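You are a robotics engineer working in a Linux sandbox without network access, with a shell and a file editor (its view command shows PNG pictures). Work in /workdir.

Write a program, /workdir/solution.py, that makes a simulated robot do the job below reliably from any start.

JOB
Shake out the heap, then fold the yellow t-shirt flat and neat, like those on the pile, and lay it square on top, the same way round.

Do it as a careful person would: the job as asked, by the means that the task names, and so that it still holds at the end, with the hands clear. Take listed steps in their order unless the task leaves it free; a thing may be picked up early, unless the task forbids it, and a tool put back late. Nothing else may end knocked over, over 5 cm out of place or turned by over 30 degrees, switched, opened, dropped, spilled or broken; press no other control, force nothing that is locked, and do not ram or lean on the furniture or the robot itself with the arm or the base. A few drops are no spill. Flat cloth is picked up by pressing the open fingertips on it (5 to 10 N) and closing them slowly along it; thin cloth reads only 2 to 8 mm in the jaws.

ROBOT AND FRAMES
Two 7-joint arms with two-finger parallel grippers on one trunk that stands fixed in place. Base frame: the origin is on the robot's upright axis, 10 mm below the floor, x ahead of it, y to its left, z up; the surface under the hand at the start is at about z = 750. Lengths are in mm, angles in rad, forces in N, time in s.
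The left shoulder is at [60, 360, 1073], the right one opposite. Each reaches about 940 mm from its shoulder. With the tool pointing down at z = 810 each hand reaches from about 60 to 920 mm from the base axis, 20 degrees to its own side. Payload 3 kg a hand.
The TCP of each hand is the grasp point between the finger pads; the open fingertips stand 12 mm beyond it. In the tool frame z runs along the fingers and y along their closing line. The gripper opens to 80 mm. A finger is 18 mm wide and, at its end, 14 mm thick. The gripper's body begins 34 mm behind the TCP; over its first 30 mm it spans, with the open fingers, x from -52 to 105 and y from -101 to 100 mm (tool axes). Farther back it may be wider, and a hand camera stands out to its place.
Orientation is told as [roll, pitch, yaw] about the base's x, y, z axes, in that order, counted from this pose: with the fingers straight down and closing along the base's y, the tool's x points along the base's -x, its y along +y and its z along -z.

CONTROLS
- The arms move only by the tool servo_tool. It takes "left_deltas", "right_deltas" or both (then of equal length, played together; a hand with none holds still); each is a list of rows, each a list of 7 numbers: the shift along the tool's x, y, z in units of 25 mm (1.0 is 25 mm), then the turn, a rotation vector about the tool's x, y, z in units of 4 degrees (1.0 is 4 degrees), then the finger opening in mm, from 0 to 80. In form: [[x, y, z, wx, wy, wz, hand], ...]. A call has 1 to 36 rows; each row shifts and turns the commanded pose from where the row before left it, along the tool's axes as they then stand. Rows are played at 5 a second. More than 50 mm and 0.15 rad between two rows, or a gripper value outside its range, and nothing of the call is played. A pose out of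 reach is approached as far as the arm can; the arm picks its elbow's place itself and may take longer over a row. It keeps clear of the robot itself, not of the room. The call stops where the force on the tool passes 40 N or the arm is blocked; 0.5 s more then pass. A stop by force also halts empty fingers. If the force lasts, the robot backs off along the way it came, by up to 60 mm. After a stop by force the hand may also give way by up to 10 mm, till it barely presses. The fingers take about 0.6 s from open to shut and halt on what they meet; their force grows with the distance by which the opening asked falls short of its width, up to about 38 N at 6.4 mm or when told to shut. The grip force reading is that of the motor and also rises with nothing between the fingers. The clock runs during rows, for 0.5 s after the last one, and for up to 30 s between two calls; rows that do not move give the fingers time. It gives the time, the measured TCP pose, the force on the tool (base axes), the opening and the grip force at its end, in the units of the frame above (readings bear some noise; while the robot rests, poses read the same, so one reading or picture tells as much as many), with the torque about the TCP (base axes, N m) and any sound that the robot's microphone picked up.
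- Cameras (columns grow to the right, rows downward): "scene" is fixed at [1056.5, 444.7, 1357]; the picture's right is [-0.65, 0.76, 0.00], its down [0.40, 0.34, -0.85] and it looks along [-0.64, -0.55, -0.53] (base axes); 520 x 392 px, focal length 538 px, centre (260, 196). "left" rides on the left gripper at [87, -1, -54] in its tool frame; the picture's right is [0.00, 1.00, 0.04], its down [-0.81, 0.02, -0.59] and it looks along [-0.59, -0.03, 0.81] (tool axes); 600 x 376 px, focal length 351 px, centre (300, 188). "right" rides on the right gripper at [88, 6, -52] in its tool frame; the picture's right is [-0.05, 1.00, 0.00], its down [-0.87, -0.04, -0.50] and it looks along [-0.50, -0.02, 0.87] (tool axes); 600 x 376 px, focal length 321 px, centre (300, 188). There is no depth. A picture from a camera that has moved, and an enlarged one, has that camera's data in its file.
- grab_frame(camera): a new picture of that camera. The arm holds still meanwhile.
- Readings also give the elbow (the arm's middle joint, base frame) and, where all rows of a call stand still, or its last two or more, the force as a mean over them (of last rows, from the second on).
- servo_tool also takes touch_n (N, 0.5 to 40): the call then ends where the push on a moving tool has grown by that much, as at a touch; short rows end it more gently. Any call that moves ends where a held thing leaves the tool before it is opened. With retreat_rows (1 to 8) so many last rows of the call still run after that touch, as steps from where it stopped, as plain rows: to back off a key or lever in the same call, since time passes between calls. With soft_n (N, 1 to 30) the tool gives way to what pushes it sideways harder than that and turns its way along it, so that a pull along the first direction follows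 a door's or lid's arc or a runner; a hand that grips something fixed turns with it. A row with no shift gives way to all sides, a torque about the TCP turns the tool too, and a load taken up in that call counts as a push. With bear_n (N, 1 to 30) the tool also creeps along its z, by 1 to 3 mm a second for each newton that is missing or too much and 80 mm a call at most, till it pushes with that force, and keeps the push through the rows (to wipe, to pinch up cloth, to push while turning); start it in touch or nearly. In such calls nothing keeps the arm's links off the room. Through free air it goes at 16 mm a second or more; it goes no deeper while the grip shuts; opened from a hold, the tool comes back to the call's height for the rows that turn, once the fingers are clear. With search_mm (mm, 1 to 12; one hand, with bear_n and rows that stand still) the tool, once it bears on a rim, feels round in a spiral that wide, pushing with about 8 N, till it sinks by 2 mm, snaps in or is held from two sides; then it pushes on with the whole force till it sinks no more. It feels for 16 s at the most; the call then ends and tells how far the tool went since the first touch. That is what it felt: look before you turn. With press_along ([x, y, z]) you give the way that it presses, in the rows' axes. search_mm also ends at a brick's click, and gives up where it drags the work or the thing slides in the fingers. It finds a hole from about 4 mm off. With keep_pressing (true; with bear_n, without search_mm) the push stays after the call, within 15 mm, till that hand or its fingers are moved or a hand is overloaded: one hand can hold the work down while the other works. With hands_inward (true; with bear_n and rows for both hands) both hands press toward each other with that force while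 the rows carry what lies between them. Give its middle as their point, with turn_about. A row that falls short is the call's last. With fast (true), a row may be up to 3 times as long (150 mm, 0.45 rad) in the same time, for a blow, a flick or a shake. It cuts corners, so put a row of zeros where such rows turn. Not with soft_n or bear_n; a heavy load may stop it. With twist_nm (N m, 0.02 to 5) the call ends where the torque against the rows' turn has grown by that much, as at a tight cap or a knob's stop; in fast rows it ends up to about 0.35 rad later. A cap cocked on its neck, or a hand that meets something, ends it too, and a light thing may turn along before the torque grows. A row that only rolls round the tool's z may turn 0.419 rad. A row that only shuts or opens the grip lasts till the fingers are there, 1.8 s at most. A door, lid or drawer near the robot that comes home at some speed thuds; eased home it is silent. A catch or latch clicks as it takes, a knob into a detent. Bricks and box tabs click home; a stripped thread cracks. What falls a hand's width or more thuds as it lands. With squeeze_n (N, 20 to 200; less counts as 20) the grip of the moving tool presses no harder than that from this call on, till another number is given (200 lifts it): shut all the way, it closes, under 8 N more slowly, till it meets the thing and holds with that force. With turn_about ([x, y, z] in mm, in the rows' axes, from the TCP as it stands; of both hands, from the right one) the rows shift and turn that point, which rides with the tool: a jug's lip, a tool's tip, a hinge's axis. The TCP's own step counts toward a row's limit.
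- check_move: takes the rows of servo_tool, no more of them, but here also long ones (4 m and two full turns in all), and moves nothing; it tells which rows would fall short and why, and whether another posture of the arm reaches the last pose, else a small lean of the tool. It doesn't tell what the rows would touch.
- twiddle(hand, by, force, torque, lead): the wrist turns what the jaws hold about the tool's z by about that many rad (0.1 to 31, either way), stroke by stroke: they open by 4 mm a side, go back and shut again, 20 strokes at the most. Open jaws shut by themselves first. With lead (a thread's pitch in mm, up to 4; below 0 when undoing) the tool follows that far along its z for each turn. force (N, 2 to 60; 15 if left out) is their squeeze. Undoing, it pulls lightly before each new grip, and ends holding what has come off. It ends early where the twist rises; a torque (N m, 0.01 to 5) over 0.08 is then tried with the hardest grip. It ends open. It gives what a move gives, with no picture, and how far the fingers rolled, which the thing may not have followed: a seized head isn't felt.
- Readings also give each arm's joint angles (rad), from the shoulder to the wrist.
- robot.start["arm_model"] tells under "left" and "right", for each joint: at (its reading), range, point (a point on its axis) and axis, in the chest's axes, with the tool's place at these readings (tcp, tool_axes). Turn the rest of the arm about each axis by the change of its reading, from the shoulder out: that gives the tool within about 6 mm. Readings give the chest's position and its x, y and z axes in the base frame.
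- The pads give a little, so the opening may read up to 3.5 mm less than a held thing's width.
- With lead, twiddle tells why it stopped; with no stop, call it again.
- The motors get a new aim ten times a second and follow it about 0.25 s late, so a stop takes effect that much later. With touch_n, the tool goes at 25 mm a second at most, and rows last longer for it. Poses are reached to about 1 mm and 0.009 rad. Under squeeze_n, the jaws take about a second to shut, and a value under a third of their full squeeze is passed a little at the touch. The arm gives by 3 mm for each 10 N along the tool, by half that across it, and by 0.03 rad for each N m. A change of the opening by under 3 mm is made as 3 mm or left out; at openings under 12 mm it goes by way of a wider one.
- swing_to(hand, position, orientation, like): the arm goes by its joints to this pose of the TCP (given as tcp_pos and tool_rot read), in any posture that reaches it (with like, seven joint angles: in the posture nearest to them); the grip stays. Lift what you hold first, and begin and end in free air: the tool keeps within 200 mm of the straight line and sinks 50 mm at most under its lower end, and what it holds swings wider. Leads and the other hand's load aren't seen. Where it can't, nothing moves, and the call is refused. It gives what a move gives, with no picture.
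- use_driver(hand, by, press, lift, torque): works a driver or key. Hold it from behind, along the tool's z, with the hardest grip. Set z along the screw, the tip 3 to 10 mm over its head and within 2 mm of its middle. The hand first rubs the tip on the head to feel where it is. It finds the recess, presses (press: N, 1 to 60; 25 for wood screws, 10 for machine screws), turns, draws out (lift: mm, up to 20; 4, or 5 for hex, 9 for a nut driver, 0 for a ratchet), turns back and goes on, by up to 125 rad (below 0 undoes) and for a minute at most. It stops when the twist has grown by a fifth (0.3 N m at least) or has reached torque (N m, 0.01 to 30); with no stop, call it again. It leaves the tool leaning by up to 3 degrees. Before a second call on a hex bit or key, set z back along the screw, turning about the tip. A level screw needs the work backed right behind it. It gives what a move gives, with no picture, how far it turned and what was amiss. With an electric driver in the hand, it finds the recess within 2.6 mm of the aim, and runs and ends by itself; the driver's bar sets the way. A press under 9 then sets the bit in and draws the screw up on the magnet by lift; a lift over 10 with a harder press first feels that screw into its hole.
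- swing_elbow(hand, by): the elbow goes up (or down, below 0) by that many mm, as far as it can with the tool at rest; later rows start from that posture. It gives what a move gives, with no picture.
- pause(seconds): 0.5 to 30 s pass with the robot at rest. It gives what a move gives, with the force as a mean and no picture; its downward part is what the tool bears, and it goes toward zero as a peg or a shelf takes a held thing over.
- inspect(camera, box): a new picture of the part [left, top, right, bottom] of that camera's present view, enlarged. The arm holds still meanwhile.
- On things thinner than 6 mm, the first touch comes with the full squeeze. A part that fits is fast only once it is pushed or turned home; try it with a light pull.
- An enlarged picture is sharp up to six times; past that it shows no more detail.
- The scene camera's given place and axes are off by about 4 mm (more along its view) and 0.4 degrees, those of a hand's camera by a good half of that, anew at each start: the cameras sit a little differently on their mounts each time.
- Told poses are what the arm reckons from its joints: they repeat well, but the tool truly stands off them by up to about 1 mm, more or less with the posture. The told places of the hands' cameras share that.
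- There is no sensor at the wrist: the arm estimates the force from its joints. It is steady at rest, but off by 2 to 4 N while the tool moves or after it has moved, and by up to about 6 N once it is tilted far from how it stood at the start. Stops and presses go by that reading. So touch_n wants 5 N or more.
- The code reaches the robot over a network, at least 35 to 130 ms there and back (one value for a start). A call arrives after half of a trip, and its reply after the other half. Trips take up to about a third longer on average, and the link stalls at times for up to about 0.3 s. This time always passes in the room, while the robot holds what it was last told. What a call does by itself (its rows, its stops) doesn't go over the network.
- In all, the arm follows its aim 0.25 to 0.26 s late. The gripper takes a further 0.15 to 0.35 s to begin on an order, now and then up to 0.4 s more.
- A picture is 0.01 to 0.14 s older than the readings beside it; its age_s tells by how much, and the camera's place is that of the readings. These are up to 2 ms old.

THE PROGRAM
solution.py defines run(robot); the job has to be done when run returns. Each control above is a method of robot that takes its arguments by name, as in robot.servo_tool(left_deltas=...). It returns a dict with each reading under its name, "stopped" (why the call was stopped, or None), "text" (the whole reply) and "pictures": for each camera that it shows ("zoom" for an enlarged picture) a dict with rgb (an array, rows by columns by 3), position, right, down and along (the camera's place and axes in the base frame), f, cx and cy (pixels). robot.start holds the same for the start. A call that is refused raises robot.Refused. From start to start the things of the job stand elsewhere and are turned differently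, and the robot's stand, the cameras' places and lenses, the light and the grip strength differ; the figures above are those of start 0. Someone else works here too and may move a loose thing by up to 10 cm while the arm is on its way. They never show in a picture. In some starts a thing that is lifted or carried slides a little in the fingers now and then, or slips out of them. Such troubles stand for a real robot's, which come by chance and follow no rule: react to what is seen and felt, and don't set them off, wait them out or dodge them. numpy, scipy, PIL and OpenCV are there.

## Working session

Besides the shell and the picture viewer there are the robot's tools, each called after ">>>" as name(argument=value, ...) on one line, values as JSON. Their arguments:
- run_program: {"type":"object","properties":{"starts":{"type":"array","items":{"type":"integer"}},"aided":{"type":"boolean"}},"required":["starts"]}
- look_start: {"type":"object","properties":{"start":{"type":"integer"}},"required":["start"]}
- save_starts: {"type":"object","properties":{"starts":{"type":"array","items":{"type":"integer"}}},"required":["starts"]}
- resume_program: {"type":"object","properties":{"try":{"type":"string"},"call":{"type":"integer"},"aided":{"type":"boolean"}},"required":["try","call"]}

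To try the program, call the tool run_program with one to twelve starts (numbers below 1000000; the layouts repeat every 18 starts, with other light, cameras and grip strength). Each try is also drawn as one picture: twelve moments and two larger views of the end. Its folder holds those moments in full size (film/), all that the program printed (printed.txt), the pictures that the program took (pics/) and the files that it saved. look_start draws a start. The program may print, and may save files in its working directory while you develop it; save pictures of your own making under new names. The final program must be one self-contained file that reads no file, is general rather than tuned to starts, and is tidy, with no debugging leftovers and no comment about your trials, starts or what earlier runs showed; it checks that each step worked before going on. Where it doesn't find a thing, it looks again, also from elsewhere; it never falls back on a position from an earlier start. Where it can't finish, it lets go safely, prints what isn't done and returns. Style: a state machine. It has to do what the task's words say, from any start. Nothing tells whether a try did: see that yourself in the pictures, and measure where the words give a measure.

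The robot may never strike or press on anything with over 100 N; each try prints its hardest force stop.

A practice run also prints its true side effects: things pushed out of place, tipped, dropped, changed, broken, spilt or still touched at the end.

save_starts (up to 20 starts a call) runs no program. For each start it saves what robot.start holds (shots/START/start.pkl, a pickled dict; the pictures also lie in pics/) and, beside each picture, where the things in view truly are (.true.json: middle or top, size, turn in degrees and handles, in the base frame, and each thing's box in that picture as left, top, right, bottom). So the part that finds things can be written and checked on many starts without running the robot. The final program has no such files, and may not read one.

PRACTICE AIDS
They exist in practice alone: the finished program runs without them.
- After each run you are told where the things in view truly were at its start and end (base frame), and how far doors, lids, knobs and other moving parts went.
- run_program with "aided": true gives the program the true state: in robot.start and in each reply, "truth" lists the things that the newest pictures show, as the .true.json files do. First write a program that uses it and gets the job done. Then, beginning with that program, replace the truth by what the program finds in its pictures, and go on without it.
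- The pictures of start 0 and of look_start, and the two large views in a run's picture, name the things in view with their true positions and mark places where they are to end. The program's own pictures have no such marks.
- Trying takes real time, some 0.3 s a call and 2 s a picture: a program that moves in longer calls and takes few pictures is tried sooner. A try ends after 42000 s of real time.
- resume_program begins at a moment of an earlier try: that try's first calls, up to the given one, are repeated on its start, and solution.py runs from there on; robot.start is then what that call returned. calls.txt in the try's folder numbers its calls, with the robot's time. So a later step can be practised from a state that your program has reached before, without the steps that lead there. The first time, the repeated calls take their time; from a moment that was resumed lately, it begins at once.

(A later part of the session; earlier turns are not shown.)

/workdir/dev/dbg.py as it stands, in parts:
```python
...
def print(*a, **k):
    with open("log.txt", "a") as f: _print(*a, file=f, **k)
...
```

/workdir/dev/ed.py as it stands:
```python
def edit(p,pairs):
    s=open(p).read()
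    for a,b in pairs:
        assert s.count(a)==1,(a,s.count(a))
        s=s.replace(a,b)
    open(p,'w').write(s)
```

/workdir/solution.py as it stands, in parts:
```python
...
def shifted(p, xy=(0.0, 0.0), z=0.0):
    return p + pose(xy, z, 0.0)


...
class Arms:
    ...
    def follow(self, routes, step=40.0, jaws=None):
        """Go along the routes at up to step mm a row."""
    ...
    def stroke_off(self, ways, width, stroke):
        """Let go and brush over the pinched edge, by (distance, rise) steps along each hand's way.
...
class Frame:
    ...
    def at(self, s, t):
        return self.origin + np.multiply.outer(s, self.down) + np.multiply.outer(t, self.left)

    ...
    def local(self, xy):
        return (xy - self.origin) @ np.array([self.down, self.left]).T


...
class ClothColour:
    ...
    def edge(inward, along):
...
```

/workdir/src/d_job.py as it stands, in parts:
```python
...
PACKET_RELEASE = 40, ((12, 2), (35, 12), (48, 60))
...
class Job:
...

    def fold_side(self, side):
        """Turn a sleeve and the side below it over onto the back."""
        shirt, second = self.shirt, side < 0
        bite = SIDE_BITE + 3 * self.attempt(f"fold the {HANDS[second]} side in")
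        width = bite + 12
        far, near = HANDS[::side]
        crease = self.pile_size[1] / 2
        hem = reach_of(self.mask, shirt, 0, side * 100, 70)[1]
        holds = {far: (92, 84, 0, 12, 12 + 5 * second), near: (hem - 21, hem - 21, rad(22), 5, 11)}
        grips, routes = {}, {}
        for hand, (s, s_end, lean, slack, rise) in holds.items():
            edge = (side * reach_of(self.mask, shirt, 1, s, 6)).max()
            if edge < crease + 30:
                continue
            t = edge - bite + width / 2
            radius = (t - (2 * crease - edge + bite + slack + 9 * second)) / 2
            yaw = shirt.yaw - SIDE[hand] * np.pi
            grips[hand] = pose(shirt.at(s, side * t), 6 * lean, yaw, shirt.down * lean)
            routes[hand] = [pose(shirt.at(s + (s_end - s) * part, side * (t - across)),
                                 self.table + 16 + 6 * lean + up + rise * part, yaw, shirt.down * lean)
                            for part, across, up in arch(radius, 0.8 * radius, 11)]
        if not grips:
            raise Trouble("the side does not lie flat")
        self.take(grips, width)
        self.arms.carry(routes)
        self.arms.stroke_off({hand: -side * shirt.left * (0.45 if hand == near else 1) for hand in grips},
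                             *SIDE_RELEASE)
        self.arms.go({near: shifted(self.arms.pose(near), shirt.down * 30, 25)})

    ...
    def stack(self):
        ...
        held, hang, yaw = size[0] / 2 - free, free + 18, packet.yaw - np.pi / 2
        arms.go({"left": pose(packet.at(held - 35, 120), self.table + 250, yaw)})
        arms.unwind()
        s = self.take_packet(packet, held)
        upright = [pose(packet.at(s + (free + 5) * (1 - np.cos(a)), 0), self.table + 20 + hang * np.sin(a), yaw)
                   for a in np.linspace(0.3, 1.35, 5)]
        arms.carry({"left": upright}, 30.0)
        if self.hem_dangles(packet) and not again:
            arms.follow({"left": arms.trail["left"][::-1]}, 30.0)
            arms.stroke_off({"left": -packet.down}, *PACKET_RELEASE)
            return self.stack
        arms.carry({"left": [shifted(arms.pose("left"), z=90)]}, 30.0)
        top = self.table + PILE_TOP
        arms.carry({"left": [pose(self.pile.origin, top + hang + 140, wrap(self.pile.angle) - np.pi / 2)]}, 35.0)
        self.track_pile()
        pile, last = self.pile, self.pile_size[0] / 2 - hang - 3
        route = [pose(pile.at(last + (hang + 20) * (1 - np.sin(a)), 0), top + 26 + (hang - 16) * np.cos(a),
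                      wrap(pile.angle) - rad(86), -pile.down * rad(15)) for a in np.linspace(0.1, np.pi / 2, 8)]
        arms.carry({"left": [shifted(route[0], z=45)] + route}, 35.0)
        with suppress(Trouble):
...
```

```bash
cd /workdir && python3 dev/fin.py 035; for d in runs/035_start*; do echo -n "${d#*start} "; awk '{printf "%s", substr($4,1,2)=="gr"?"G":(substr($4,1,2)=="sw"?"":".")}' $d/calls.txt; echo; done
```

```text
 216000 pile 172x161 packet 170x163 o7 final 169x161 o6 collar -0 fold -4 side +1 ang +0.3 off 4
 234002 pile 171x159 packet 170x153 o5 final 176x157 o4 collar -8 fold -3 side -1 ang +0.0 off 8
 252006 pile 166x155 packet 160x148 o3 final 169x147 o5 collar -13 fold -10 side -4 ang -0.8 off 14
 270010 pile 167x155 packet 166x157 o6 final 166x157 o5 collar -3 fold -3 side -2 ang -0.6 off 4
 288012 pile 168x156 packet 167x159 o5 final 171x158 o3 collar -6 fold -3 side -1 ang -0.5 off 7
 306014 pile 169x157 packet 154x154 o7 final 168x151 o3 collar -5 fold -5 side -0 ang -2.6 off 9
 324015 pile 169x157 packet 165x159 o4 final 162x154 o3 collar -3 fold -9 side +3 ang -1.1 off 11
 342017 pile 169x158 packet 165x155 o4 final 164x154 o2 collar -4 fold -10 side -1 ang -1.1 off 11
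 360009 pile 170x158 packet 159x155 o3 final 174x153 o3 collar -12 fold -8 side -1 ang -2.1 off 15
 378007 pile 169x158 packet 154x153 o3 final 164x151 o3 collar -4 fold -9 side -2 ang -0.0 off 9
 396001 pile 168x156 packet 169x148 o3 final 190x146 o3 collar -11 fold +12 side +1 ang +6.1 off 19
 414004 pile 173x160 packet 164x159 o3 final 171x160 o6 collar -3 fold -4 side +1 ang +5.1 off 11
mean [-6.1 -4.8 -0.4  0.2] sd [4.  5.7 1.7 2.5]
216000 ..GG.......GG..G..GG.GG.........GG.GG........GG.GG........GG.GG.......GG..G..G..G.....G....G............................G
234002 ..GG.......GG..G..GG.GG.........GG.GG........GG.GG........GG.GG.......GG..G..G..G.....G....G............................G
252006 ..GG.......GG..G..GG.GG.........GG.GG........GG.GG........GG.GG.......GG..G..G..G.....G....G............................G
270010 ..GG.......GG..G..GG.GG.........GG.GG........GG.GG........GG.GG.......GG..G..G..G.....G....G............................G
288012 ..GG.......GG..G..GG.GG.........GG.GG........GG.GG........GG.GG.......GG..G..G..G.....G....G............................G
306014 ..GG.......GG..G..GG.GG.........GG.....GG.GG........GG.GG........GG.GG.......GG..G..G..G.....G....G............................G
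324015 ..GG.......GG..G..GG.GG.........GG.GG........GG.GG........GG.GG.......GG..G..G..G.....G....G............................G
342017 ..GG.......GG..G..GG.GG.........GG.GG........GG.GG........GG.GG.......GG..G..G..G.....G......GG..G..G..G.....G....G............................G
360009 ..GG.......GG..G..G..GG.GG.........GG.GG........GG.GG.......GG.GG........GG.GG.......GG..G..G..G.....G....G............................G
378007 ..GG.......GG..G..GG.GG.........GG.GG........GG.GG........GG.GG.......GG..G..G..G.....G....G............................G
396001 ..GG.......GG..G..G..GG.GG.........GG.GG........GG.GG........GG.GG.......GG..G..G..G.....G......GG..G..G..G.....G....G............................G
414004 ..GG.......GG..G..GG.GG.........GG.GG........GG.GG........GG.GG.......GG..G..G..G.....G....G............................G
```

View /workdir/pics/sheet.png

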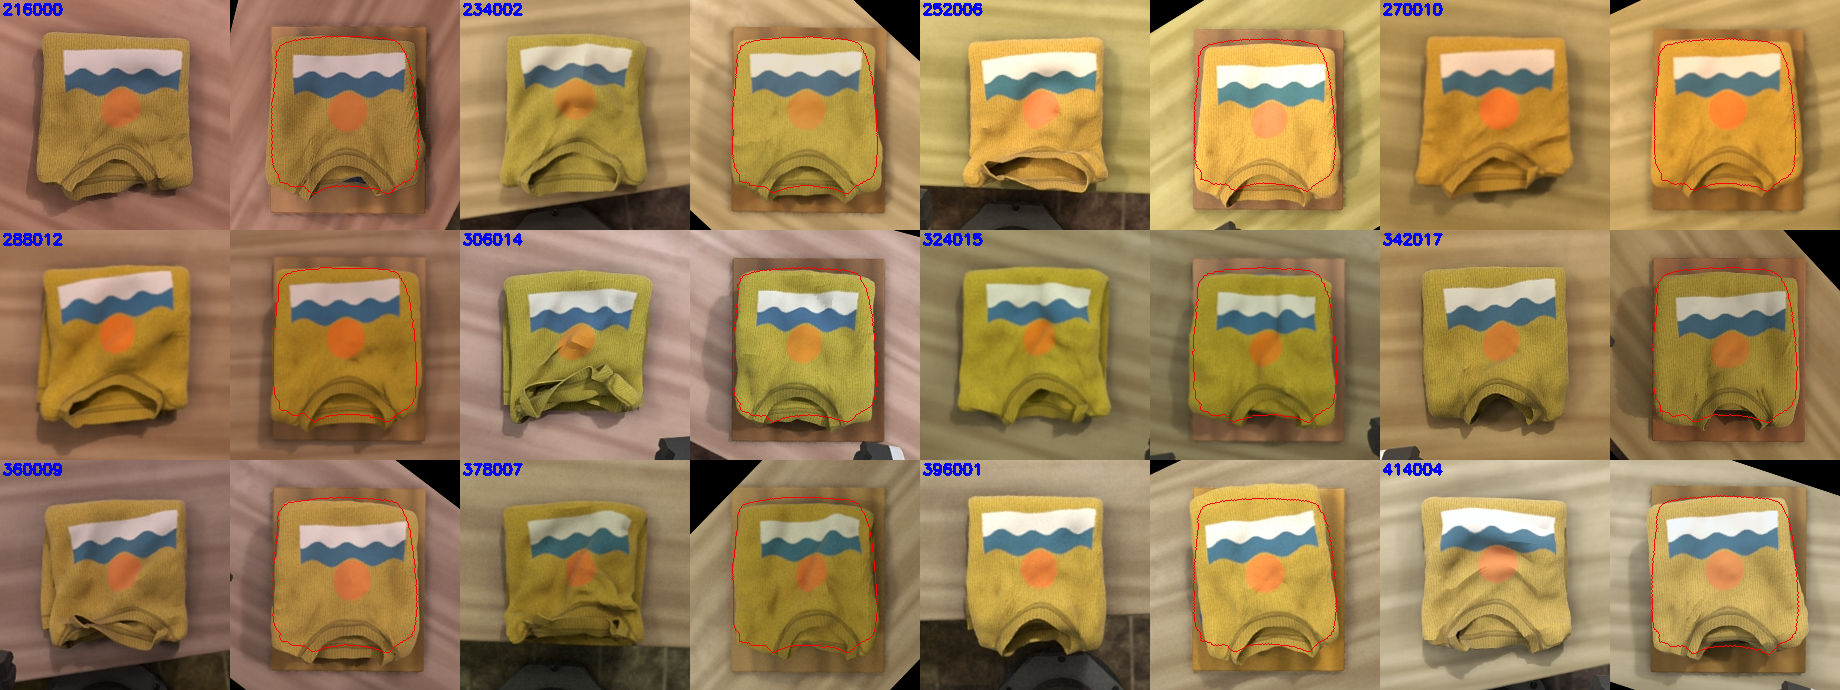

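```bash
cd /workdir && cp -r src dev/src035 && cp solution.py dev/solution035.py && python3 - <<'E'
from PIL import Image
import glob
W=380;H=238
S=Image.new('RGB',(W*5,H*6))
for r,d in enumerate(('035_start396001','035_start342017','031_start198017')):
    fs=sorted(glob.glob(f'runs/{d}/pics/*.png'))
    fs=[fs[i] for i in (-11,-10,-9,-5,-4,-3,-2,-1)]+sorted(glob.glob(f'runs/{d}/film/*.png'))[-1:]
    for i,f in enumerate(fs):
        im=Image.open(f).convert('RGB').resize((W,H))
        if 'right' in f: im=im.rotate(180)
        S.paste(im,(i%5*W,(2*r+i//5)*H))
S.save('pics/s198.png')
E
```

```text
(no output)
```

View /workdir/pics/s198.png

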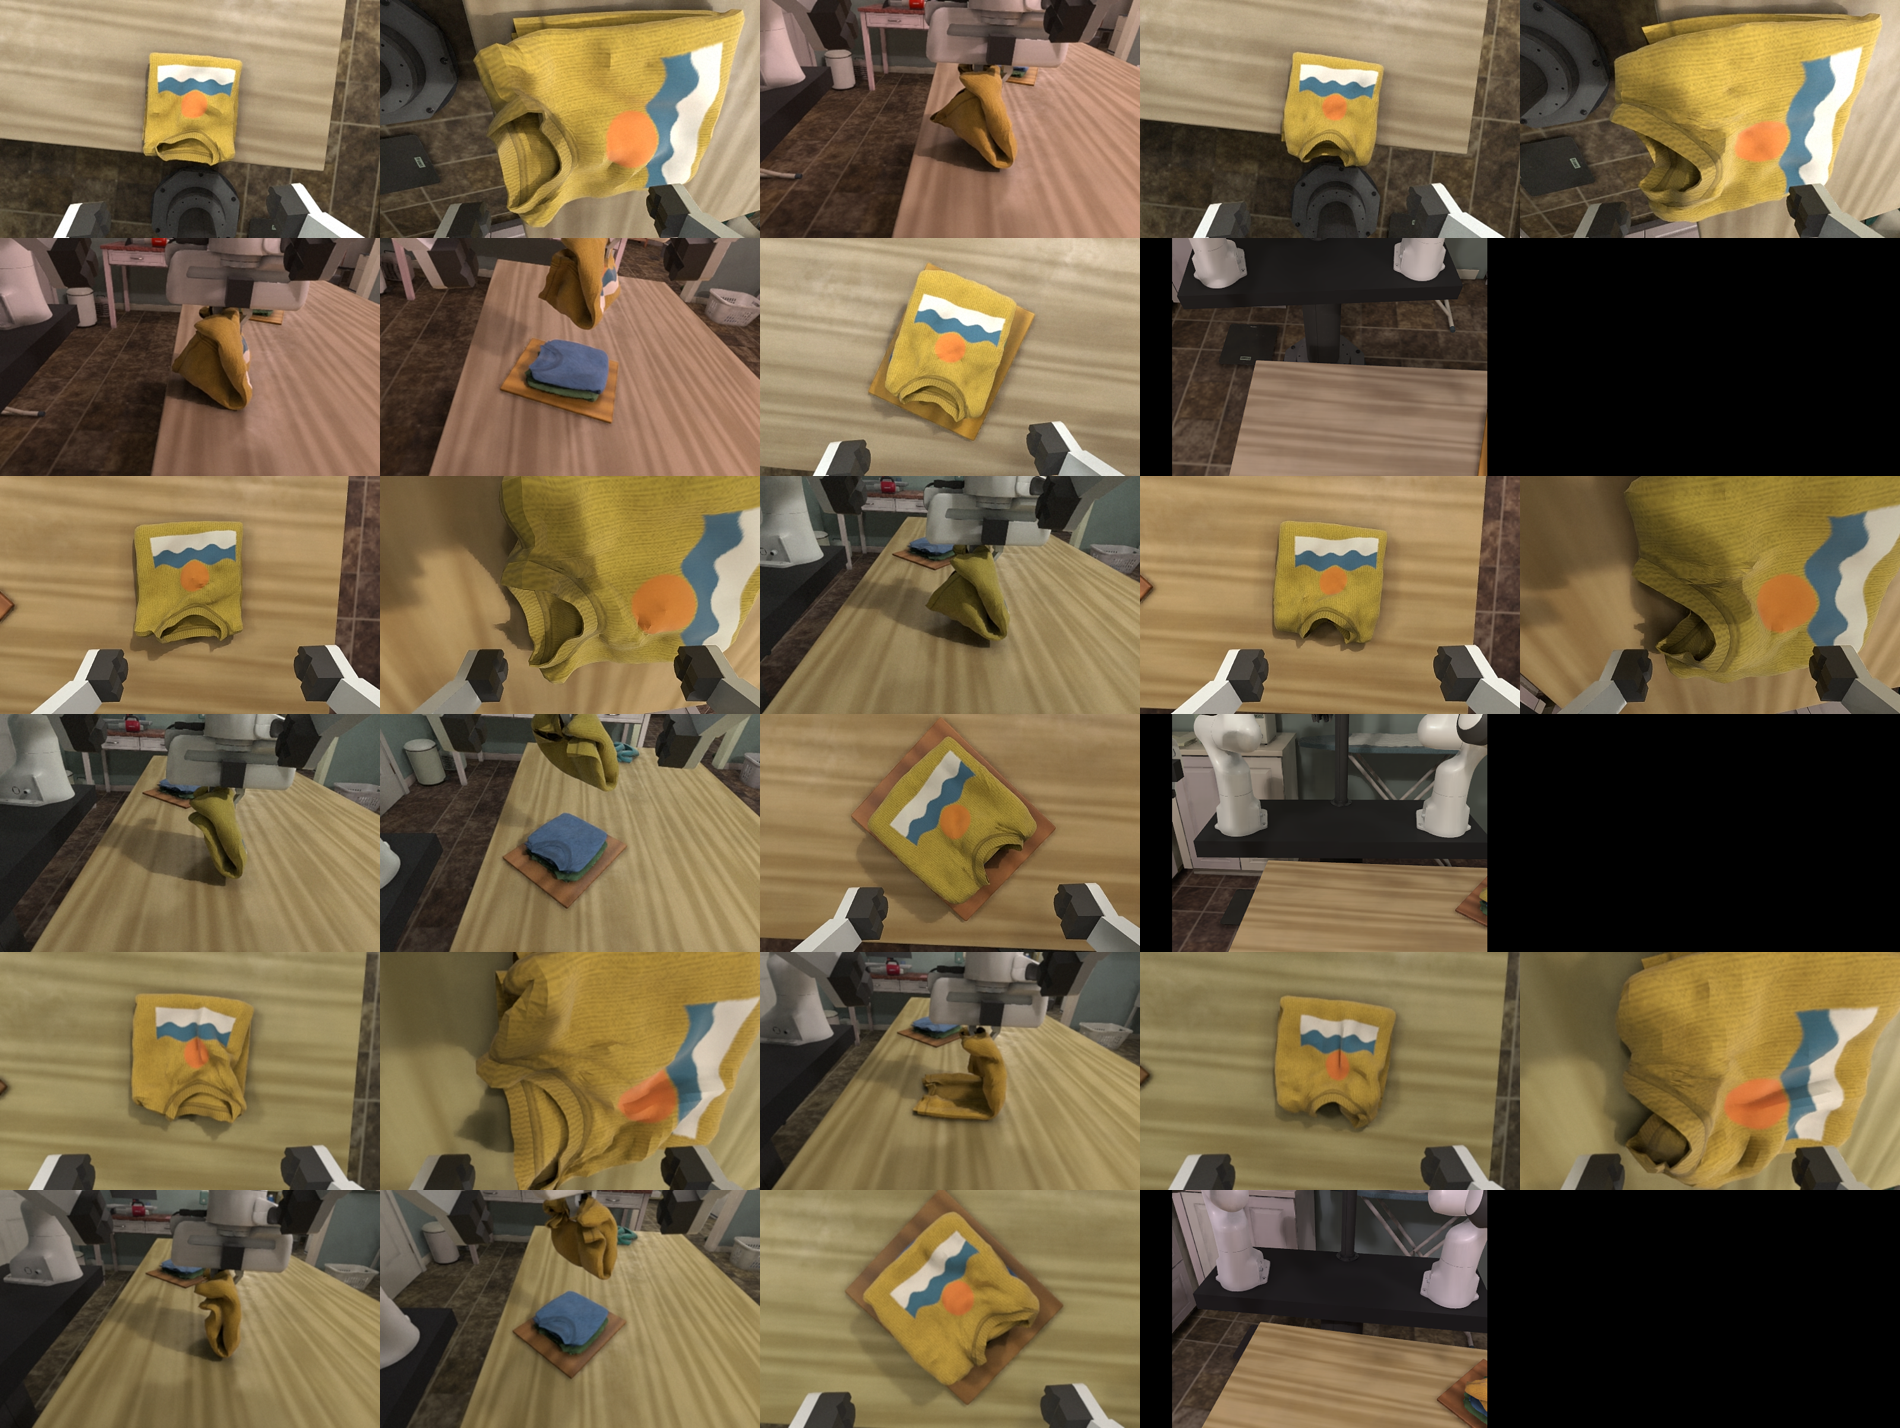

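```bash
cd /workdir && python3 - <<'E'
import sys; sys.path.insert(0,'dev')
from ed import edit
edit('src/d_job.py',[('''            arms.follow({"left": arms.trail["left"][::-1]}, 30.0)
            arms.stroke_off({"left": -packet.down}, *PACKET_RELEASE)
            return self.stack
''','''            self.lay_back(packet, size)
            return self.stack
'''),('''    def fold_side(self, side):
''','''    def lay_back(self, packet, size):
        """Lay the raised packet down again for a new grip, well clear of the table's edge."""
        margin = self.corner.local(packet.at(-size[0] / 2, 0))[0]
        inland = packet.down * np.clip(35 - margin, 0, 40)
        self.arms.follow({"left": [shifted(p, inland) for p in self.arms.trail["left"][::-1]]}, 30.0)
        self.arms.stroke_off({"left": -packet.down}, *PACKET_RELEASE)

    def fold_side(self, side):
''')])
E
bash dev/build.sh && timeout 500 python3 dev/mock2.py 0 2>&1 | tail -2; bash dev/build.sh final; awk 'length>120' solution.py; python3 -c "
print([s%18 for s in [396001,432001,450003,468005,486008,504011,522013,540016,558006,576017,594002,630001]])"
```

```text
1124 solution.py
## check t=167.7 table 750.0 F [626, 383] 283.4 rect [0, 0] 0.2 size [170, 156] over 0 
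wall 3
1014 solution.py
[1, 1, 3, 5, 8, 11, 13, 16, 6, 17, 2, 1]
```

>>> run_program(starts=[396001,432001,450003,468005,486008,504011,522013,540016,558006,576017,594002,630001])

```text
start 396001: the program ran to its end; ended at 202 s after 124 calls; force stops 0; side effects: none; picture: runs/036_start396001/film.png
truly, at the start (base frame, mm): yellow t-shirt middle [677.0, 28.0, 736.0], its own corners (two of the hem, then the upper outer ends) [[817.0, -150.0, 736.0], [888.0, 110.0, 738.0], [647.0, 253.0, 737.0], [537.0, -151.0, 737.0]], the middle of its top edge [522.0, 70.0, 735.0], 100% lying open; folded blue t-shirt middle [748.0, 481.0, 770.0]; folded green t-shirt middle [740.0, 477.0, 751.0]; linen board middle [741.0, 478.0, 738.0], turned 64.0 degrees
truly, at the end (base frame, mm): yellow t-shirt middle [745.0, 479.0, 783.0], its own corners (two of the hem, then the upper outer ends) [[674.0, 478.0, 780.0], [713.0, 531.0, 781.0], [701.0, 465.0, 792.0], [703.0, 470.0, 781.0]], the middle of its top edge [684.0, 503.0, 775.0], 28% lying open; linen board middle [741.0, 478.0, 738.0], turned 64.0 degrees
Done: the shirt measures 169 x 151 mm and lies within 10 mm of the pile's edges.

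start 432001: the program ran to its end; ended at 219 s after 137 calls; force stops 0; side effects: none; picture: runs/036_start432001/film.png
truly, at the start (base frame, mm): yellow t-shirt middle [677.0, 28.0, 736.0], its own corners (two of the hem, then the upper outer ends) [[817.0, -150.0, 736.0], [888.0, 110.0, 738.0], [647.0, 253.0, 737.0], [537.0, -151.0, 737.0]], the middle of its top edge [522.0, 70.0, 735.0], 100% lying open; folded blue t-shirt middle [748.0, 481.0, 770.0]; folded green t-shirt middle [740.0, 477.0, 751.0]; linen board middle [741.0, 478.0, 738.0], turned 64.0 degrees
truly, at the end (base frame, mm): yellow t-shirt middle [752.0, 473.0, 784.0], its own corners (two of the hem, then the upper outer ends) [[672.0, 489.0, 779.0], [704.0, 547.0, 780.0], [723.0, 457.0, 784.0], [741.0, 511.0, 782.0]], the middle of its top edge [677.0, 503.0, 781.0], 29% lying open; folded green t-shirt middle [740.0, 477.0, 750.0]; linen board middle [741.0, 478.0, 738.0], turned 64.0 degrees
Done: the shirt measures 166 x 161 mm and lies within 9 mm of the pile's edges.

start 450003: the program ran to its end; ended at 200 s after 122 calls; force stops 0; side effects: none; picture: runs/036_start450003/film.png
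truly, at the start (base frame, mm): yellow t-shirt middle [556.0, 27.0, 734.0], its own corners (two of the hem, then the upper outer ends) [[769.0, -51.0, 734.0], [692.0, 208.0, 736.0], [413.0, 203.0, 735.0], [531.0, -198.0, 735.0]], the middle of its top edge [402.0, -19.0, 733.0], 100% lying open; folded blue t-shirt middle [505.0, 402.0, 768.0]; folded green t-shirt middle [504.0, 394.0, 749.0]; linen board middle [503.0, 395.0, 736.0], turned 119.0 degrees
truly, at the end (base frame, mm): yellow t-shirt middle [509.0, 403.0, 781.0], its own corners (two of the hem, then the upper outer ends) [[470.0, 354.0, 787.0], [443.0, 411.0, 779.0], [497.0, 361.0, 783.0], [477.0, 407.0, 784.0]], the middle of its top edge [450.0, 379.0, 773.0], 30% lying open; folded blue t-shirt middle [505.0, 403.0, 763.0]; folded green t-shirt middle [504.0, 394.0, 748.0]; linen board middle [503.0, 395.0, 736.0], turned 119.0 degrees
Done: the shirt measures 169 x 164 mm and lies within 10 mm of the pile's edges.

start 468005: the program ran to its end; ended at 220 s after 122 calls; force stops 0; side effects: none; picture: runs/036_start468005/film.png
truly, at the start (base frame, mm): yellow t-shirt middle [619.0, 15.0, 749.0], its own corners (two of the hem, then the upper outer ends) [[783.0, -142.0, 749.0], [817.0, 125.0, 751.0], [559.0, 234.0, 750.0], [506.0, -181.0, 750.0]], the middle of its top edge [460.0, 36.0, 749.0], 100% lying open; folded blue t-shirt middle [664.0, 372.0, 784.0]; folded green t-shirt middle [656.0, 371.0, 764.0]; linen board middle [656.0, 372.0, 751.0], turned 48.0 degrees
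truly, at the end (base frame, mm): yellow t-shirt middle [664.0, 370.0, 795.0], its own corners (two of the hem, then the upper outer ends) [[591.0, 399.0, 792.0], [635.0, 440.0, 792.0], [625.0, 369.0, 804.0], [635.0, 391.0, 790.0]], the middle of its top edge [610.0, 417.0, 787.0], 28% lying open; folded blue t-shirt middle [664.0, 372.0, 776.0]; folded green t-shirt middle [656.0, 371.0, 762.0]; linen board middle [656.0, 372.0, 751.0], turned 48.0 degrees
Done: the shirt measures 161 x 156 mm and lies within 5 mm of the pile's edges.

start 486008: the program ran to its end; ended at 194 s after 122 calls; force stops 0; side effects: none; picture: runs/036_start486008/film.png
truly, at the start (base frame, mm): yellow t-shirt middle [662.0, 51.0, 750.0], its own corners (two of the hem, then the upper outer ends) [[864.0, -52.0, 749.0], [820.0, 213.0, 752.0], [543.0, 241.0, 755.0], [611.0, -170.0, 751.0]], the middle of its top edge [504.0, 24.0, 749.0], 100% lying open; folded blue t-shirt middle [582.0, 400.0, 784.0]; folded green t-shirt middle [583.0, 391.0, 765.0]; linen board middle [582.0, 392.0, 751.0], turned 134.0 degrees
truly, at the end (base frame, mm): yellow t-shirt middle [582.0, 405.0, 798.0], its own corners (two of the hem, then the upper outer ends) [[556.0, 337.0, 795.0], [519.0, 376.0, 797.0], [587.0, 391.0, 795.0], [568.0, 372.0, 798.0]], the middle of its top edge [530.0, 353.0, 791.0], 28% lying open; folded blue t-shirt middle [582.0, 400.0, 779.0]; folded green t-shirt middle [583.0, 391.0, 763.0]; linen board middle [582.0, 392.0, 751.0], turned 134.0 degrees
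Done: the shirt measures 162 x 157 mm and lies within 8 mm of the pile's edges.

start 504011: the program ran to its end; ended at 204 s after 125 calls; force stops 0; side effects: none; picture: runs/036_start504011/film.png
truly, at the start (base frame, mm): yellow t-shirt middle [512.0, -13.0, 745.0], its own corners (two of the hem, then the upper outer ends) [[683.0, -162.0, 745.0], [704.0, 107.0, 748.0], [441.0, 202.0, 746.0], [408.0, -215.0, 746.0]], the middle of its top edge [352.0, 0.0, 745.0], 100% lying open; folded blue t-shirt middle [501.0, 416.0, 780.0]; folded green t-shirt middle [494.0, 411.0, 761.0]; linen board middle [495.0, 412.0, 747.0], turned 80.0 degrees
truly, at the end (base frame, mm): yellow t-shirt middle [502.0, 416.0, 794.0], its own corners (two of the hem, then the upper outer ends) [[420.0, 396.0, 793.0], [436.0, 457.0, 794.0], [464.0, 392.0, 796.0], [487.0, 451.0, 790.0]], the middle of its top edge [432.0, 429.0, 786.0], 28% lying open; folded blue t-shirt middle [501.0, 417.0, 775.0]; folded green t-shirt middle [494.0, 411.0, 759.0]; linen board middle [495.0, 412.0, 747.0], turned 80.0 degrees
Done: the shirt measures 164 x 160 mm and lies within 9 mm of the pile's edges.

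start 522013: the program ran to its end; ended at 209 s after 122 calls; force stops 0; side effects: none; picture: runs/036_start522013/film.png
truly, at the start (base frame, mm): yellow t-shirt middle [536.0, 26.0, 742.0], its own corners (two of the hem, then the upper outer ends) [[674.0, -154.0, 742.0], [749.0, 105.0, 745.0], [510.0, 251.0, 743.0], [394.0, -150.0, 743.0]], the middle of its top edge [382.0, 71.0, 742.0], 100% lying open; folded blue t-shirt middle [593.0, 429.0, 777.0]; folded green t-shirt middle [587.0, 423.0, 757.0]; linen board middle [587.0, 424.0, 744.0], turned 84.0 degrees
truly, at the end (base frame, mm): yellow t-shirt middle [599.0, 431.0, 789.0], its own corners (two of the hem, then the upper outer ends) [[534.0, 409.0, 786.0], [549.0, 459.0, 789.0], [563.0, 395.0, 791.0], [573.0, 467.0, 788.0]], the middle of its top edge [524.0, 431.0, 781.0], 28% lying open; folded blue t-shirt middle [594.0, 429.0, 770.0]; folded green t-shirt middle [587.0, 423.0, 755.0]; linen board middle [587.0, 424.0, 744.0], turned 84.0 degrees
Done: the shirt measures 167 x 151 mm and lies within 10 mm of the pile's edges.

start 540016: the program ran to its end; ended at 187 s after 122 calls; force stops 0; side effects: none; picture: runs/036_start540016/film.png
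truly, at the start (base frame, mm): yellow t-shirt middle [564.0, 2.0, 740.0], its own corners (two of the hem, then the upper outer ends) [[765.0, -102.0, 740.0], [722.0, 164.0, 742.0], [444.0, 194.0, 741.0], [511.0, -219.0, 741.0]], the middle of its top edge [405.0, -24.0, 739.0], 100% lying open; folded blue t-shirt middle [530.0, 425.0, 774.0]; folded green t-shirt middle [522.0, 421.0, 755.0]; linen board middle [523.0, 421.0, 742.0], turned 72.0 degrees
truly, at the end (base frame, mm): yellow t-shirt middle [530.0, 421.0, 788.0], its own corners (two of the hem, then the upper outer ends) [[459.0, 431.0, 789.0], [475.0, 467.0, 791.0], [512.0, 392.0, 798.0], [492.0, 424.0, 788.0]], the middle of its top edge [452.0, 446.0, 784.0], 27% lying open; folded blue t-shirt middle [530.0, 425.0, 769.0]; folded green t-shirt middle [522.0, 421.0, 753.0]; linen board middle [523.0, 421.0, 742.0], turned 72.0 degrees
Done: the shirt measures 167 x 149 mm and lies within 12 mm of the pile's edges.

start 558006: the program ran to its end; ended at 217 s after 128 calls; force stops 0; side effects: none; picture: runs/036_start558006/film.png
truly, at the start (base frame, mm): yellow t-shirt middle [688.0, 3.0, 752.0], its own corners (two of the hem, then the upper outer ends) [[861.0, -142.0, 752.0], [877.0, 126.0, 755.0], [612.0, 217.0, 753.0], [588.0, -201.0, 753.0]], the middle of its top edge [527.0, 12.0, 752.0], 100% lying open; folded blue t-shirt middle [646.0, 403.0, 787.0]; folded green t-shirt middle [638.0, 400.0, 767.0]; linen board middle [639.0, 401.0, 754.0], turned 58.0 degrees
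truly, at the end (base frame, mm): yellow t-shirt middle [660.0, 395.0, 801.0], its own corners (two of the hem, then the upper outer ends) [[582.0, 412.0, 803.0], [627.0, 468.0, 795.0], [616.0, 385.0, 801.0], [672.0, 393.0, 803.0]], the middle of its top edge [606.0, 428.0, 796.0], 27% lying open; folded blue t-shirt middle [646.0, 403.0, 782.0]; folded green t-shirt middle [638.0, 400.0, 766.0]; linen board middle [639.0, 401.0, 754.0], turned 58.0 degrees
Done: the shirt measures 159 x 158 mm and lies within 20 mm of the pile's edges.

start 576017: the program ran to its end; ended at 197 s after 123 calls; force stops 0; side effects: none; picture: runs/036_start576017/film.png
truly, at the start (base frame, mm): yellow t-shirt middle [485.0, 33.0, 741.0], its own corners (two of the hem, then the upper outer ends) [[665.0, -104.0, 741.0], [669.0, 165.0, 743.0], [400.0, 244.0, 742.0], [394.0, -174.0, 742.0]], the middle of its top edge [324.0, 36.0, 740.0], 100% lying open; folded blue t-shirt middle [500.0, 427.0, 775.0]; folded green t-shirt middle [501.0, 418.0, 756.0]; linen board middle [500.0, 419.0, 743.0], turned 136.0 degrees
truly, at the end (base frame, mm): yellow t-shirt middle [499.0, 425.0, 789.0], its own corners (two of the hem, then the upper outer ends) [[473.0, 360.0, 786.0], [435.0, 419.0, 787.0], [514.0, 370.0, 793.0], [441.0, 427.0, 788.0]], the middle of its top edge [458.0, 374.0, 776.0], 29% lying open; folded green t-shirt middle [501.0, 419.0, 754.0]; linen board middle [500.0, 419.0, 743.0], turned 136.0 degrees
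Done: the shirt measures 170 x 149 mm and lies within 10 mm of the pile's edges.

start 594002: the program ran to its end; ended at 194 s after 122 calls; force stops 0; side effects: none; picture: runs/036_start594002/film.png
truly, at the start (base frame, mm): yellow t-shirt middle [678.0, 6.0, 750.0], its own corners (two of the hem, then the upper outer ends) [[892.0, -68.0, 750.0], [811.0, 189.0, 752.0], [531.0, 179.0, 751.0], [657.0, -219.0, 751.0]], the middle of its top edge [524.0, -42.0, 749.0], 100% lying open; folded blue t-shirt middle [619.0, 399.0, 784.0]; folded green t-shirt middle [619.0, 390.0, 765.0]; linen board middle [619.0, 391.0, 752.0], turned 132.0 degrees
truly, at the end (base frame, mm): yellow t-shirt middle [619.0, 397.0, 795.0], its own corners (two of the hem, then the upper outer ends) [[578.0, 328.0, 792.0], [542.0, 382.0, 791.0], [625.0, 353.0, 798.0], [594.0, 370.0, 790.0]], the middle of its top edge [569.0, 351.0, 787.0], 26% lying open; folded blue t-shirt middle [619.0, 399.0, 777.0]; folded green t-shirt middle [619.0, 390.0, 763.0]; linen board middle [619.0, 391.0, 752.0], turned 132.0 degrees
Done: the shirt measures 154 x 140 mm and lies within 13 mm of the pile's edges.

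start 630001: the program ran to its end; ended at 203 s after 122 calls; force stops 0; side effects: none; picture: runs/036_start630001/film.png
truly, at the start (base frame, mm): yellow t-shirt middle [677.0, 28.0, 736.0], its own corners (two of the hem, then the upper outer ends) [[817.0, -150.0, 736.0], [888.0, 110.0, 738.0], [647.0, 253.0, 737.0], [537.0, -151.0, 737.0]], the middle of its top edge [522.0, 70.0, 735.0], 100% lying open; folded blue t-shirt middle [748.0, 481.0, 770.0]; folded green t-shirt middle [740.0, 477.0, 751.0]; linen board middle [741.0, 478.0, 738.0], turned 64.0 degrees
truly, at the end (base frame, mm): yellow t-shirt middle [753.0, 481.0, 785.0], its own corners (two of the hem, then the upper outer ends) [[684.0, 481.0, 780.0], [713.0, 535.0, 781.0], [704.0, 470.0, 794.0], [725.0, 505.0, 784.0]], the middle of its top edge [682.0, 509.0, 777.0], 31% lying open; folded blue t-shirt middle [749.0, 481.0, 765.0]; folded green t-shirt middle [740.0, 478.0, 750.0]; linen board middle [741.0, 478.0, 738.0], turned 64.0 degrees
Done: the shirt measures 171 x 167 mm and lies within 9 mm of the pile's edges.
```

```bash
cd /workdir && python3 dev/fin.py 036; for d in runs/036_start*; do echo -n "${d#*start} "; awk '{printf "%s", substr($4,1,2)=="gr"?"G":(substr($4,1,2)=="sw"?"":".")}' $d/calls.txt; echo; done
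```

```text
 396001 pile 167x156 packet 177x152 o2 final 169x151 o3 collar -8 fold -7 side -2 ang +1.2 off 10
 432001 pile 172x160 packet 165x160 o2 final 166x161 o3 collar +3 fold -3 side -5 ang -2.3 off 9
 450003 pile 171x159 packet 172x166 o6 final 169x164 o2 collar -1 fold -4 side -2 ang -3.3 off 10
 468005 pile 169x157 packet 156x153 o2 final 161x156 o5 collar +4 fold -3 side -0 ang +0.6 off 5
 486008 pile 170x157 packet 160x158 o4 final 163x157 o3 collar +3 fold -4 side +6 ang +0.9 off 8
 504011 pile 170x158 packet 158x157 o5 final 163x159 o3 collar -0 fold -7 side +0 ang -1.2 off 9
 522013 pile 172x159 packet 173x157 o4 final 167x151 o5 collar +2 fold -3 side +1 ang +3.1 off 10
 540016 pile 171x158 packet 160x146 o4 final 166x149 o4 collar -1 fold -6 side -4 ang +2.2 off 11
 558006 pile 174x162 packet 165x170 o5 final 159x158 o5 collar +16 fold +1 side +0 ang +2.8 off 20
 576017 pile 170x158 packet 178x152 o7 final 171x149 o6 collar -8 fold -7 side -1 ang -1.2 off 10
 594002 pile 166x155 packet 159x152 o5 final 154x140 o4 collar +1 fold -11 side +0 ang -1.3 off 13
 630001 pile 171x158 packet 176x168 o2 final 171x167 o4 collar -3 fold -3 side +1 ang +2.4 off 9
mean [ 0.6 -4.8 -0.3  0.3] sd [6.  3.  2.7 2. ]
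396001 ..GG.......GG..G..G..GG.GG.........GG.GG........GG.GG........GG.GG.......GG..G..G..G.....G....G............................G
432001 ..GG.......GG..G..G..GG.GG.........GG.GG.......GG.GG........GG.GG........GG.GG.......GG..G..G..G.....G....G............................G
450003 ..GG.......GG..G..GG.GG.........GG.GG........GG.GG........GG.GG.......GG..G..G..G.....G....G............................G
468005 ..GG.......GG..G..GG.GG.........GG.GG........GG.GG........GG.GG.......GG..G..G..G.....G....G............................G
486008 ..GG.......GG..G..GG.GG.........GG.GG........GG.GG........GG.GG.......GG..G..G..G.....G....G............................G
504011 ..GG.......GG..G..G..GG.GG.........GG.GG........GG.GG........GG.GG.......GG..G..G..G.....G....G............................G
522013 ..GG.......GG..G..GG.GG.........GG.GG........GG.GG........GG.GG.......GG..G..G..G.....G....G............................G
540016 ..GG.......GG..G..GG.GG.........GG.GG........GG.GG........GG.GG.......GG..G..G..G.....G....G............................G
558006 ..GG.......GG..G..GG.GG.........GG.....GG.GG........GG.GG........GG.GG.......GG..G..G..G.....G....G............................G
576017 ..GG.......GG..G..GG.GG.........GG.GG........GG.GG........GG.GG.......GG..G..G..G.....G....G............................G
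594002 ..GG.......GG..G..GG.GG.........GG.GG........GG.GG........GG.GG.......GG..G..G..G.....G....G............................G
630001 ..GG.......GG..G..GG.GG.........GG.GG........GG.GG........GG.GG.......GG..G..G..G.....G....G............................G
```

View /workdir/pics/sheet.png

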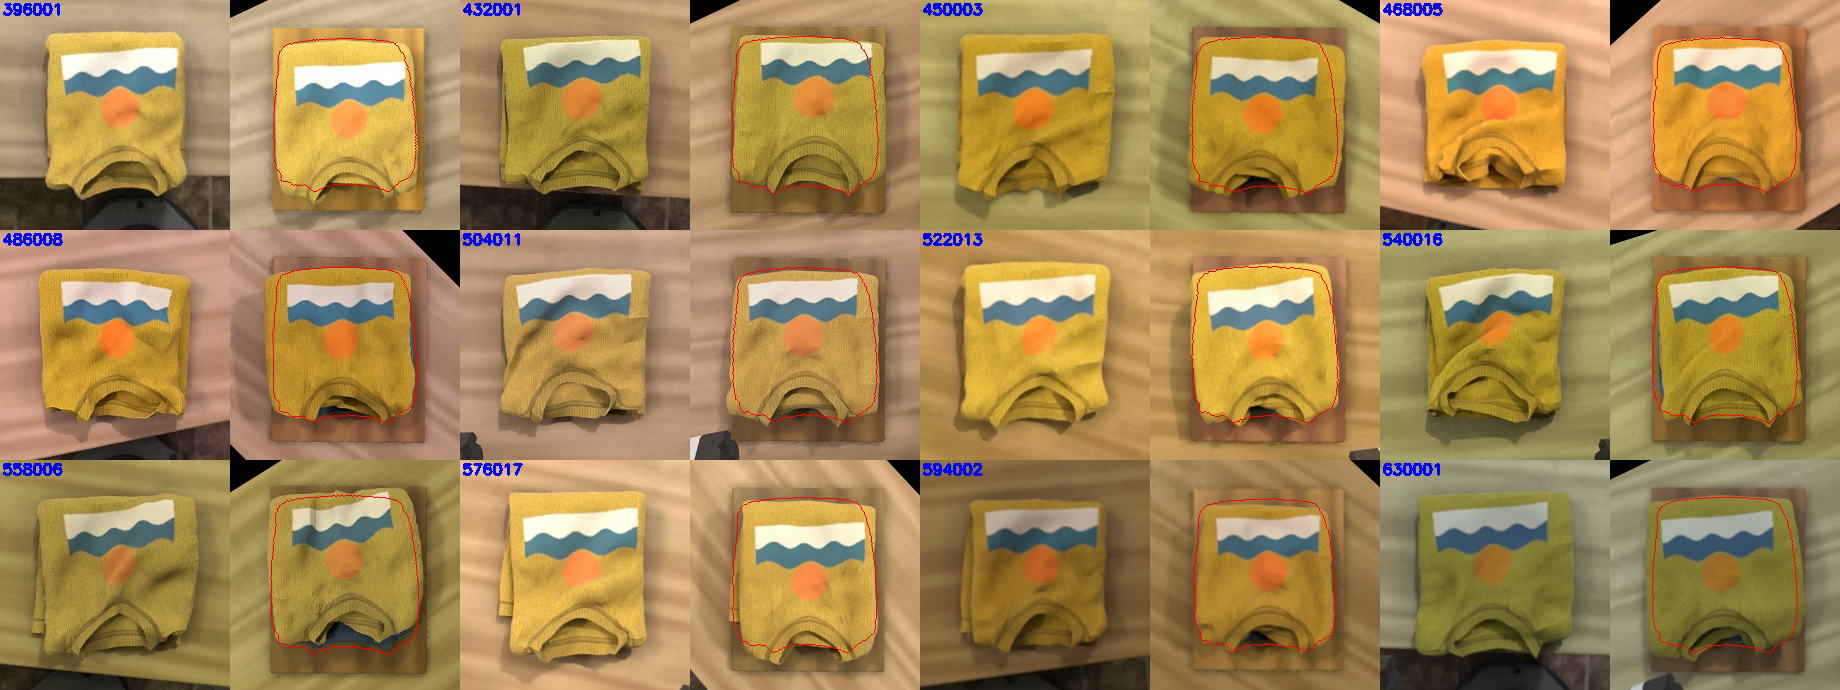

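```bash
cd /workdir && cp -r src dev/src036 && cp solution.py dev/solution036.py && printf '\n\nJob.hem_dangles = lambda self, packet: True\n' >> solution.py
```

```text
(no output)
```

>>> run_program(starts=[1,6,396001], aided=true)

```text
start 1: the program ran to its end; ended at 233 s after 139 calls; force stops 0; side effects: none; picture: runs/037_start1/film.png
truly, at the start (base frame, mm): yellow t-shirt middle [677.0, 28.0, 736.0], its own corners (two of the hem, then the upper outer ends) [[817.0, -150.0, 736.0], [888.0, 110.0, 738.0], [647.0, 253.0, 737.0], [537.0, -151.0, 737.0]], the middle of its top edge [522.0, 70.0, 735.0], 100% lying open; folded blue t-shirt middle [748.0, 481.0, 770.0]; folded green t-shirt middle [740.0, 477.0, 751.0]; linen board middle [741.0, 478.0, 738.0], turned 64.0 degrees
truly, at the end (base frame, mm): yellow t-shirt middle [747.0, 482.0, 783.0], its own corners (two of the hem, then the upper outer ends) [[677.0, 488.0, 780.0], [719.0, 548.0, 781.0], [707.0, 474.0, 787.0], [735.0, 517.0, 778.0]], the middle of its top edge [693.0, 511.0, 774.0], 30% lying open; folded blue t-shirt middle [749.0, 481.0, 765.0]; folded green t-shirt middle [740.0, 477.0, 749.0]; linen board middle [741.0, 478.0, 738.0], turned 64.0 degrees
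Done: the shirt measures 164 x 165 mm and lies within 14 mm of the pile's edges.

start 6: the program ran to its end; ended at 221 s after 139 calls; force stops 0; side effects: none; picture: runs/037_start6/film.png
truly, at the start (base frame, mm): yellow t-shirt middle [688.0, 3.0, 752.0], its own corners (two of the hem, then the upper outer ends) [[861.0, -142.0, 752.0], [877.0, 126.0, 755.0], [612.0, 217.0, 753.0], [588.0, -201.0, 753.0]], the middle of its top edge [527.0, 12.0, 752.0], 100% lying open; folded blue t-shirt middle [646.0, 403.0, 787.0]; folded green t-shirt middle [638.0, 400.0, 767.0]; linen board middle [639.0, 401.0, 754.0], turned 58.0 degrees
truly, at the end (base frame, mm): yellow t-shirt middle [646.0, 402.0, 800.0], its own corners (two of the hem, then the upper outer ends) [[578.0, 421.0, 800.0], [615.0, 490.0, 798.0], [601.0, 393.0, 805.0], [629.0, 446.0, 803.0]], the middle of its top edge [574.0, 442.0, 797.0], 29% lying open; linen board middle [639.0, 401.0, 754.0], turned 58.0 degrees
Done: the shirt measures 168 x 159 mm and lies within 8 mm of the pile's edges.

start 396001: the program ran to its end; ended at 237 s after 141 calls; force stops 0; side effects: none; picture: runs/037_start396001/film.png
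truly, at the start (base frame, mm): yellow t-shirt middle [677.0, 28.0, 736.0], its own corners (two of the hem, then the upper outer ends) [[817.0, -150.0, 736.0], [888.0, 110.0, 738.0], [647.0, 253.0, 737.0], [537.0, -151.0, 737.0]], the middle of its top edge [522.0, 70.0, 735.0], 100% lying open; folded blue t-shirt middle [748.0, 481.0, 770.0]; folded green t-shirt middle [740.0, 477.0, 751.0]; linen board middle [741.0, 478.0, 738.0], turned 64.0 degrees
truly, at the end (base frame, mm): yellow t-shirt middle [745.0, 481.0, 783.0], its own corners (two of the hem, then the upper outer ends) [[675.0, 482.0, 780.0], [694.0, 545.0, 780.0], [705.0, 453.0, 788.0], [726.0, 526.0, 785.0]], the middle of its top edge [667.0, 516.0, 782.0], 29% lying open; folded blue t-shirt middle [749.0, 481.0, 765.0]; linen board middle [741.0, 478.0, 738.0], turned 64.0 degrees
Done: the shirt measures 167 x 154 mm and lies within 13 mm of the pile's edges.
```

```bash
cd /workdir && cp dev/solution036.py solution.py && python3 dev/fin.py 037
```

```text
      1 pile 170x158 packet 154x170 o4 final 164x164 o4 collar -2 fold -9 side -0 ang -3.8 off 14
      6 pile 168x157 packet 158x159 o9 final 167x159 o5 collar -6 fold -7 side -1 ang -0.7 off 8
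 396001 pile 167x156 packet 162x152 o6 final 168x154 o5 collar -8 fold -8 side -2 ang +4.1 off 13
mean [-5.3 -7.7 -1.  -0.1] sd [2.3 0.9 0.6 3.2]
```

View /workdir/pics/sheet.png

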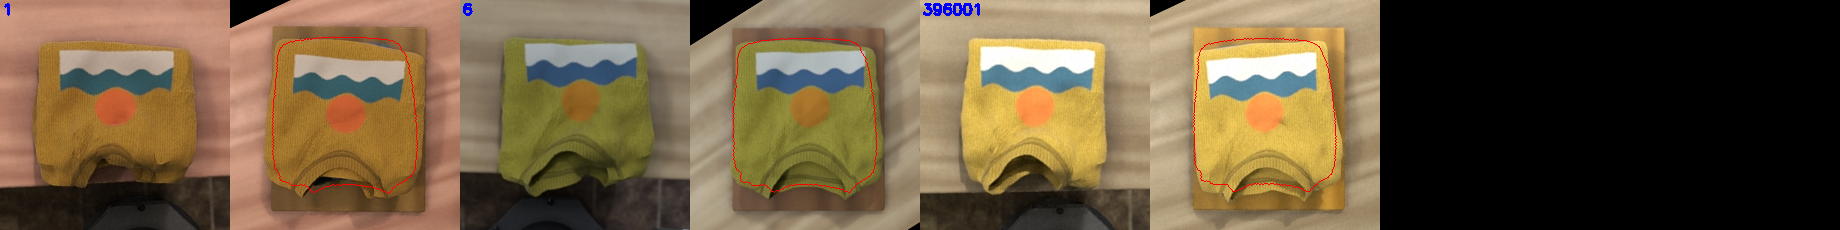

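```bash
cd /workdir && cmp solution.py dev/solution036.py && cat src/*.py | cmp - solution.py && grep -n "open(\|truth\|pickle\|print(" solution.py; python3 -m pyflakes solution.py 2>&1 | head; python3 -c "
print([s%18 for s in [648000,666004,684007,702009,720010,738012,756014,774015,792006,828013]])"
```

```text
994:            print(f"Not done: the shirt is on the pile, but not square: its edges are up to {off:.0f} mm "
997:            print(f"Done: the shirt measures {size[0]:.0f} x {size[1]:.0f} mm and lies within {off:.0f} mm "
1013:                print(f"Not done: the shirt is not folded on the pile. This step failed: {state.__doc__} ({trouble})")
python3.13: No module named pyflakes
[0, 4, 7, 9, 10, 12, 14, 15, 6, 13]
```

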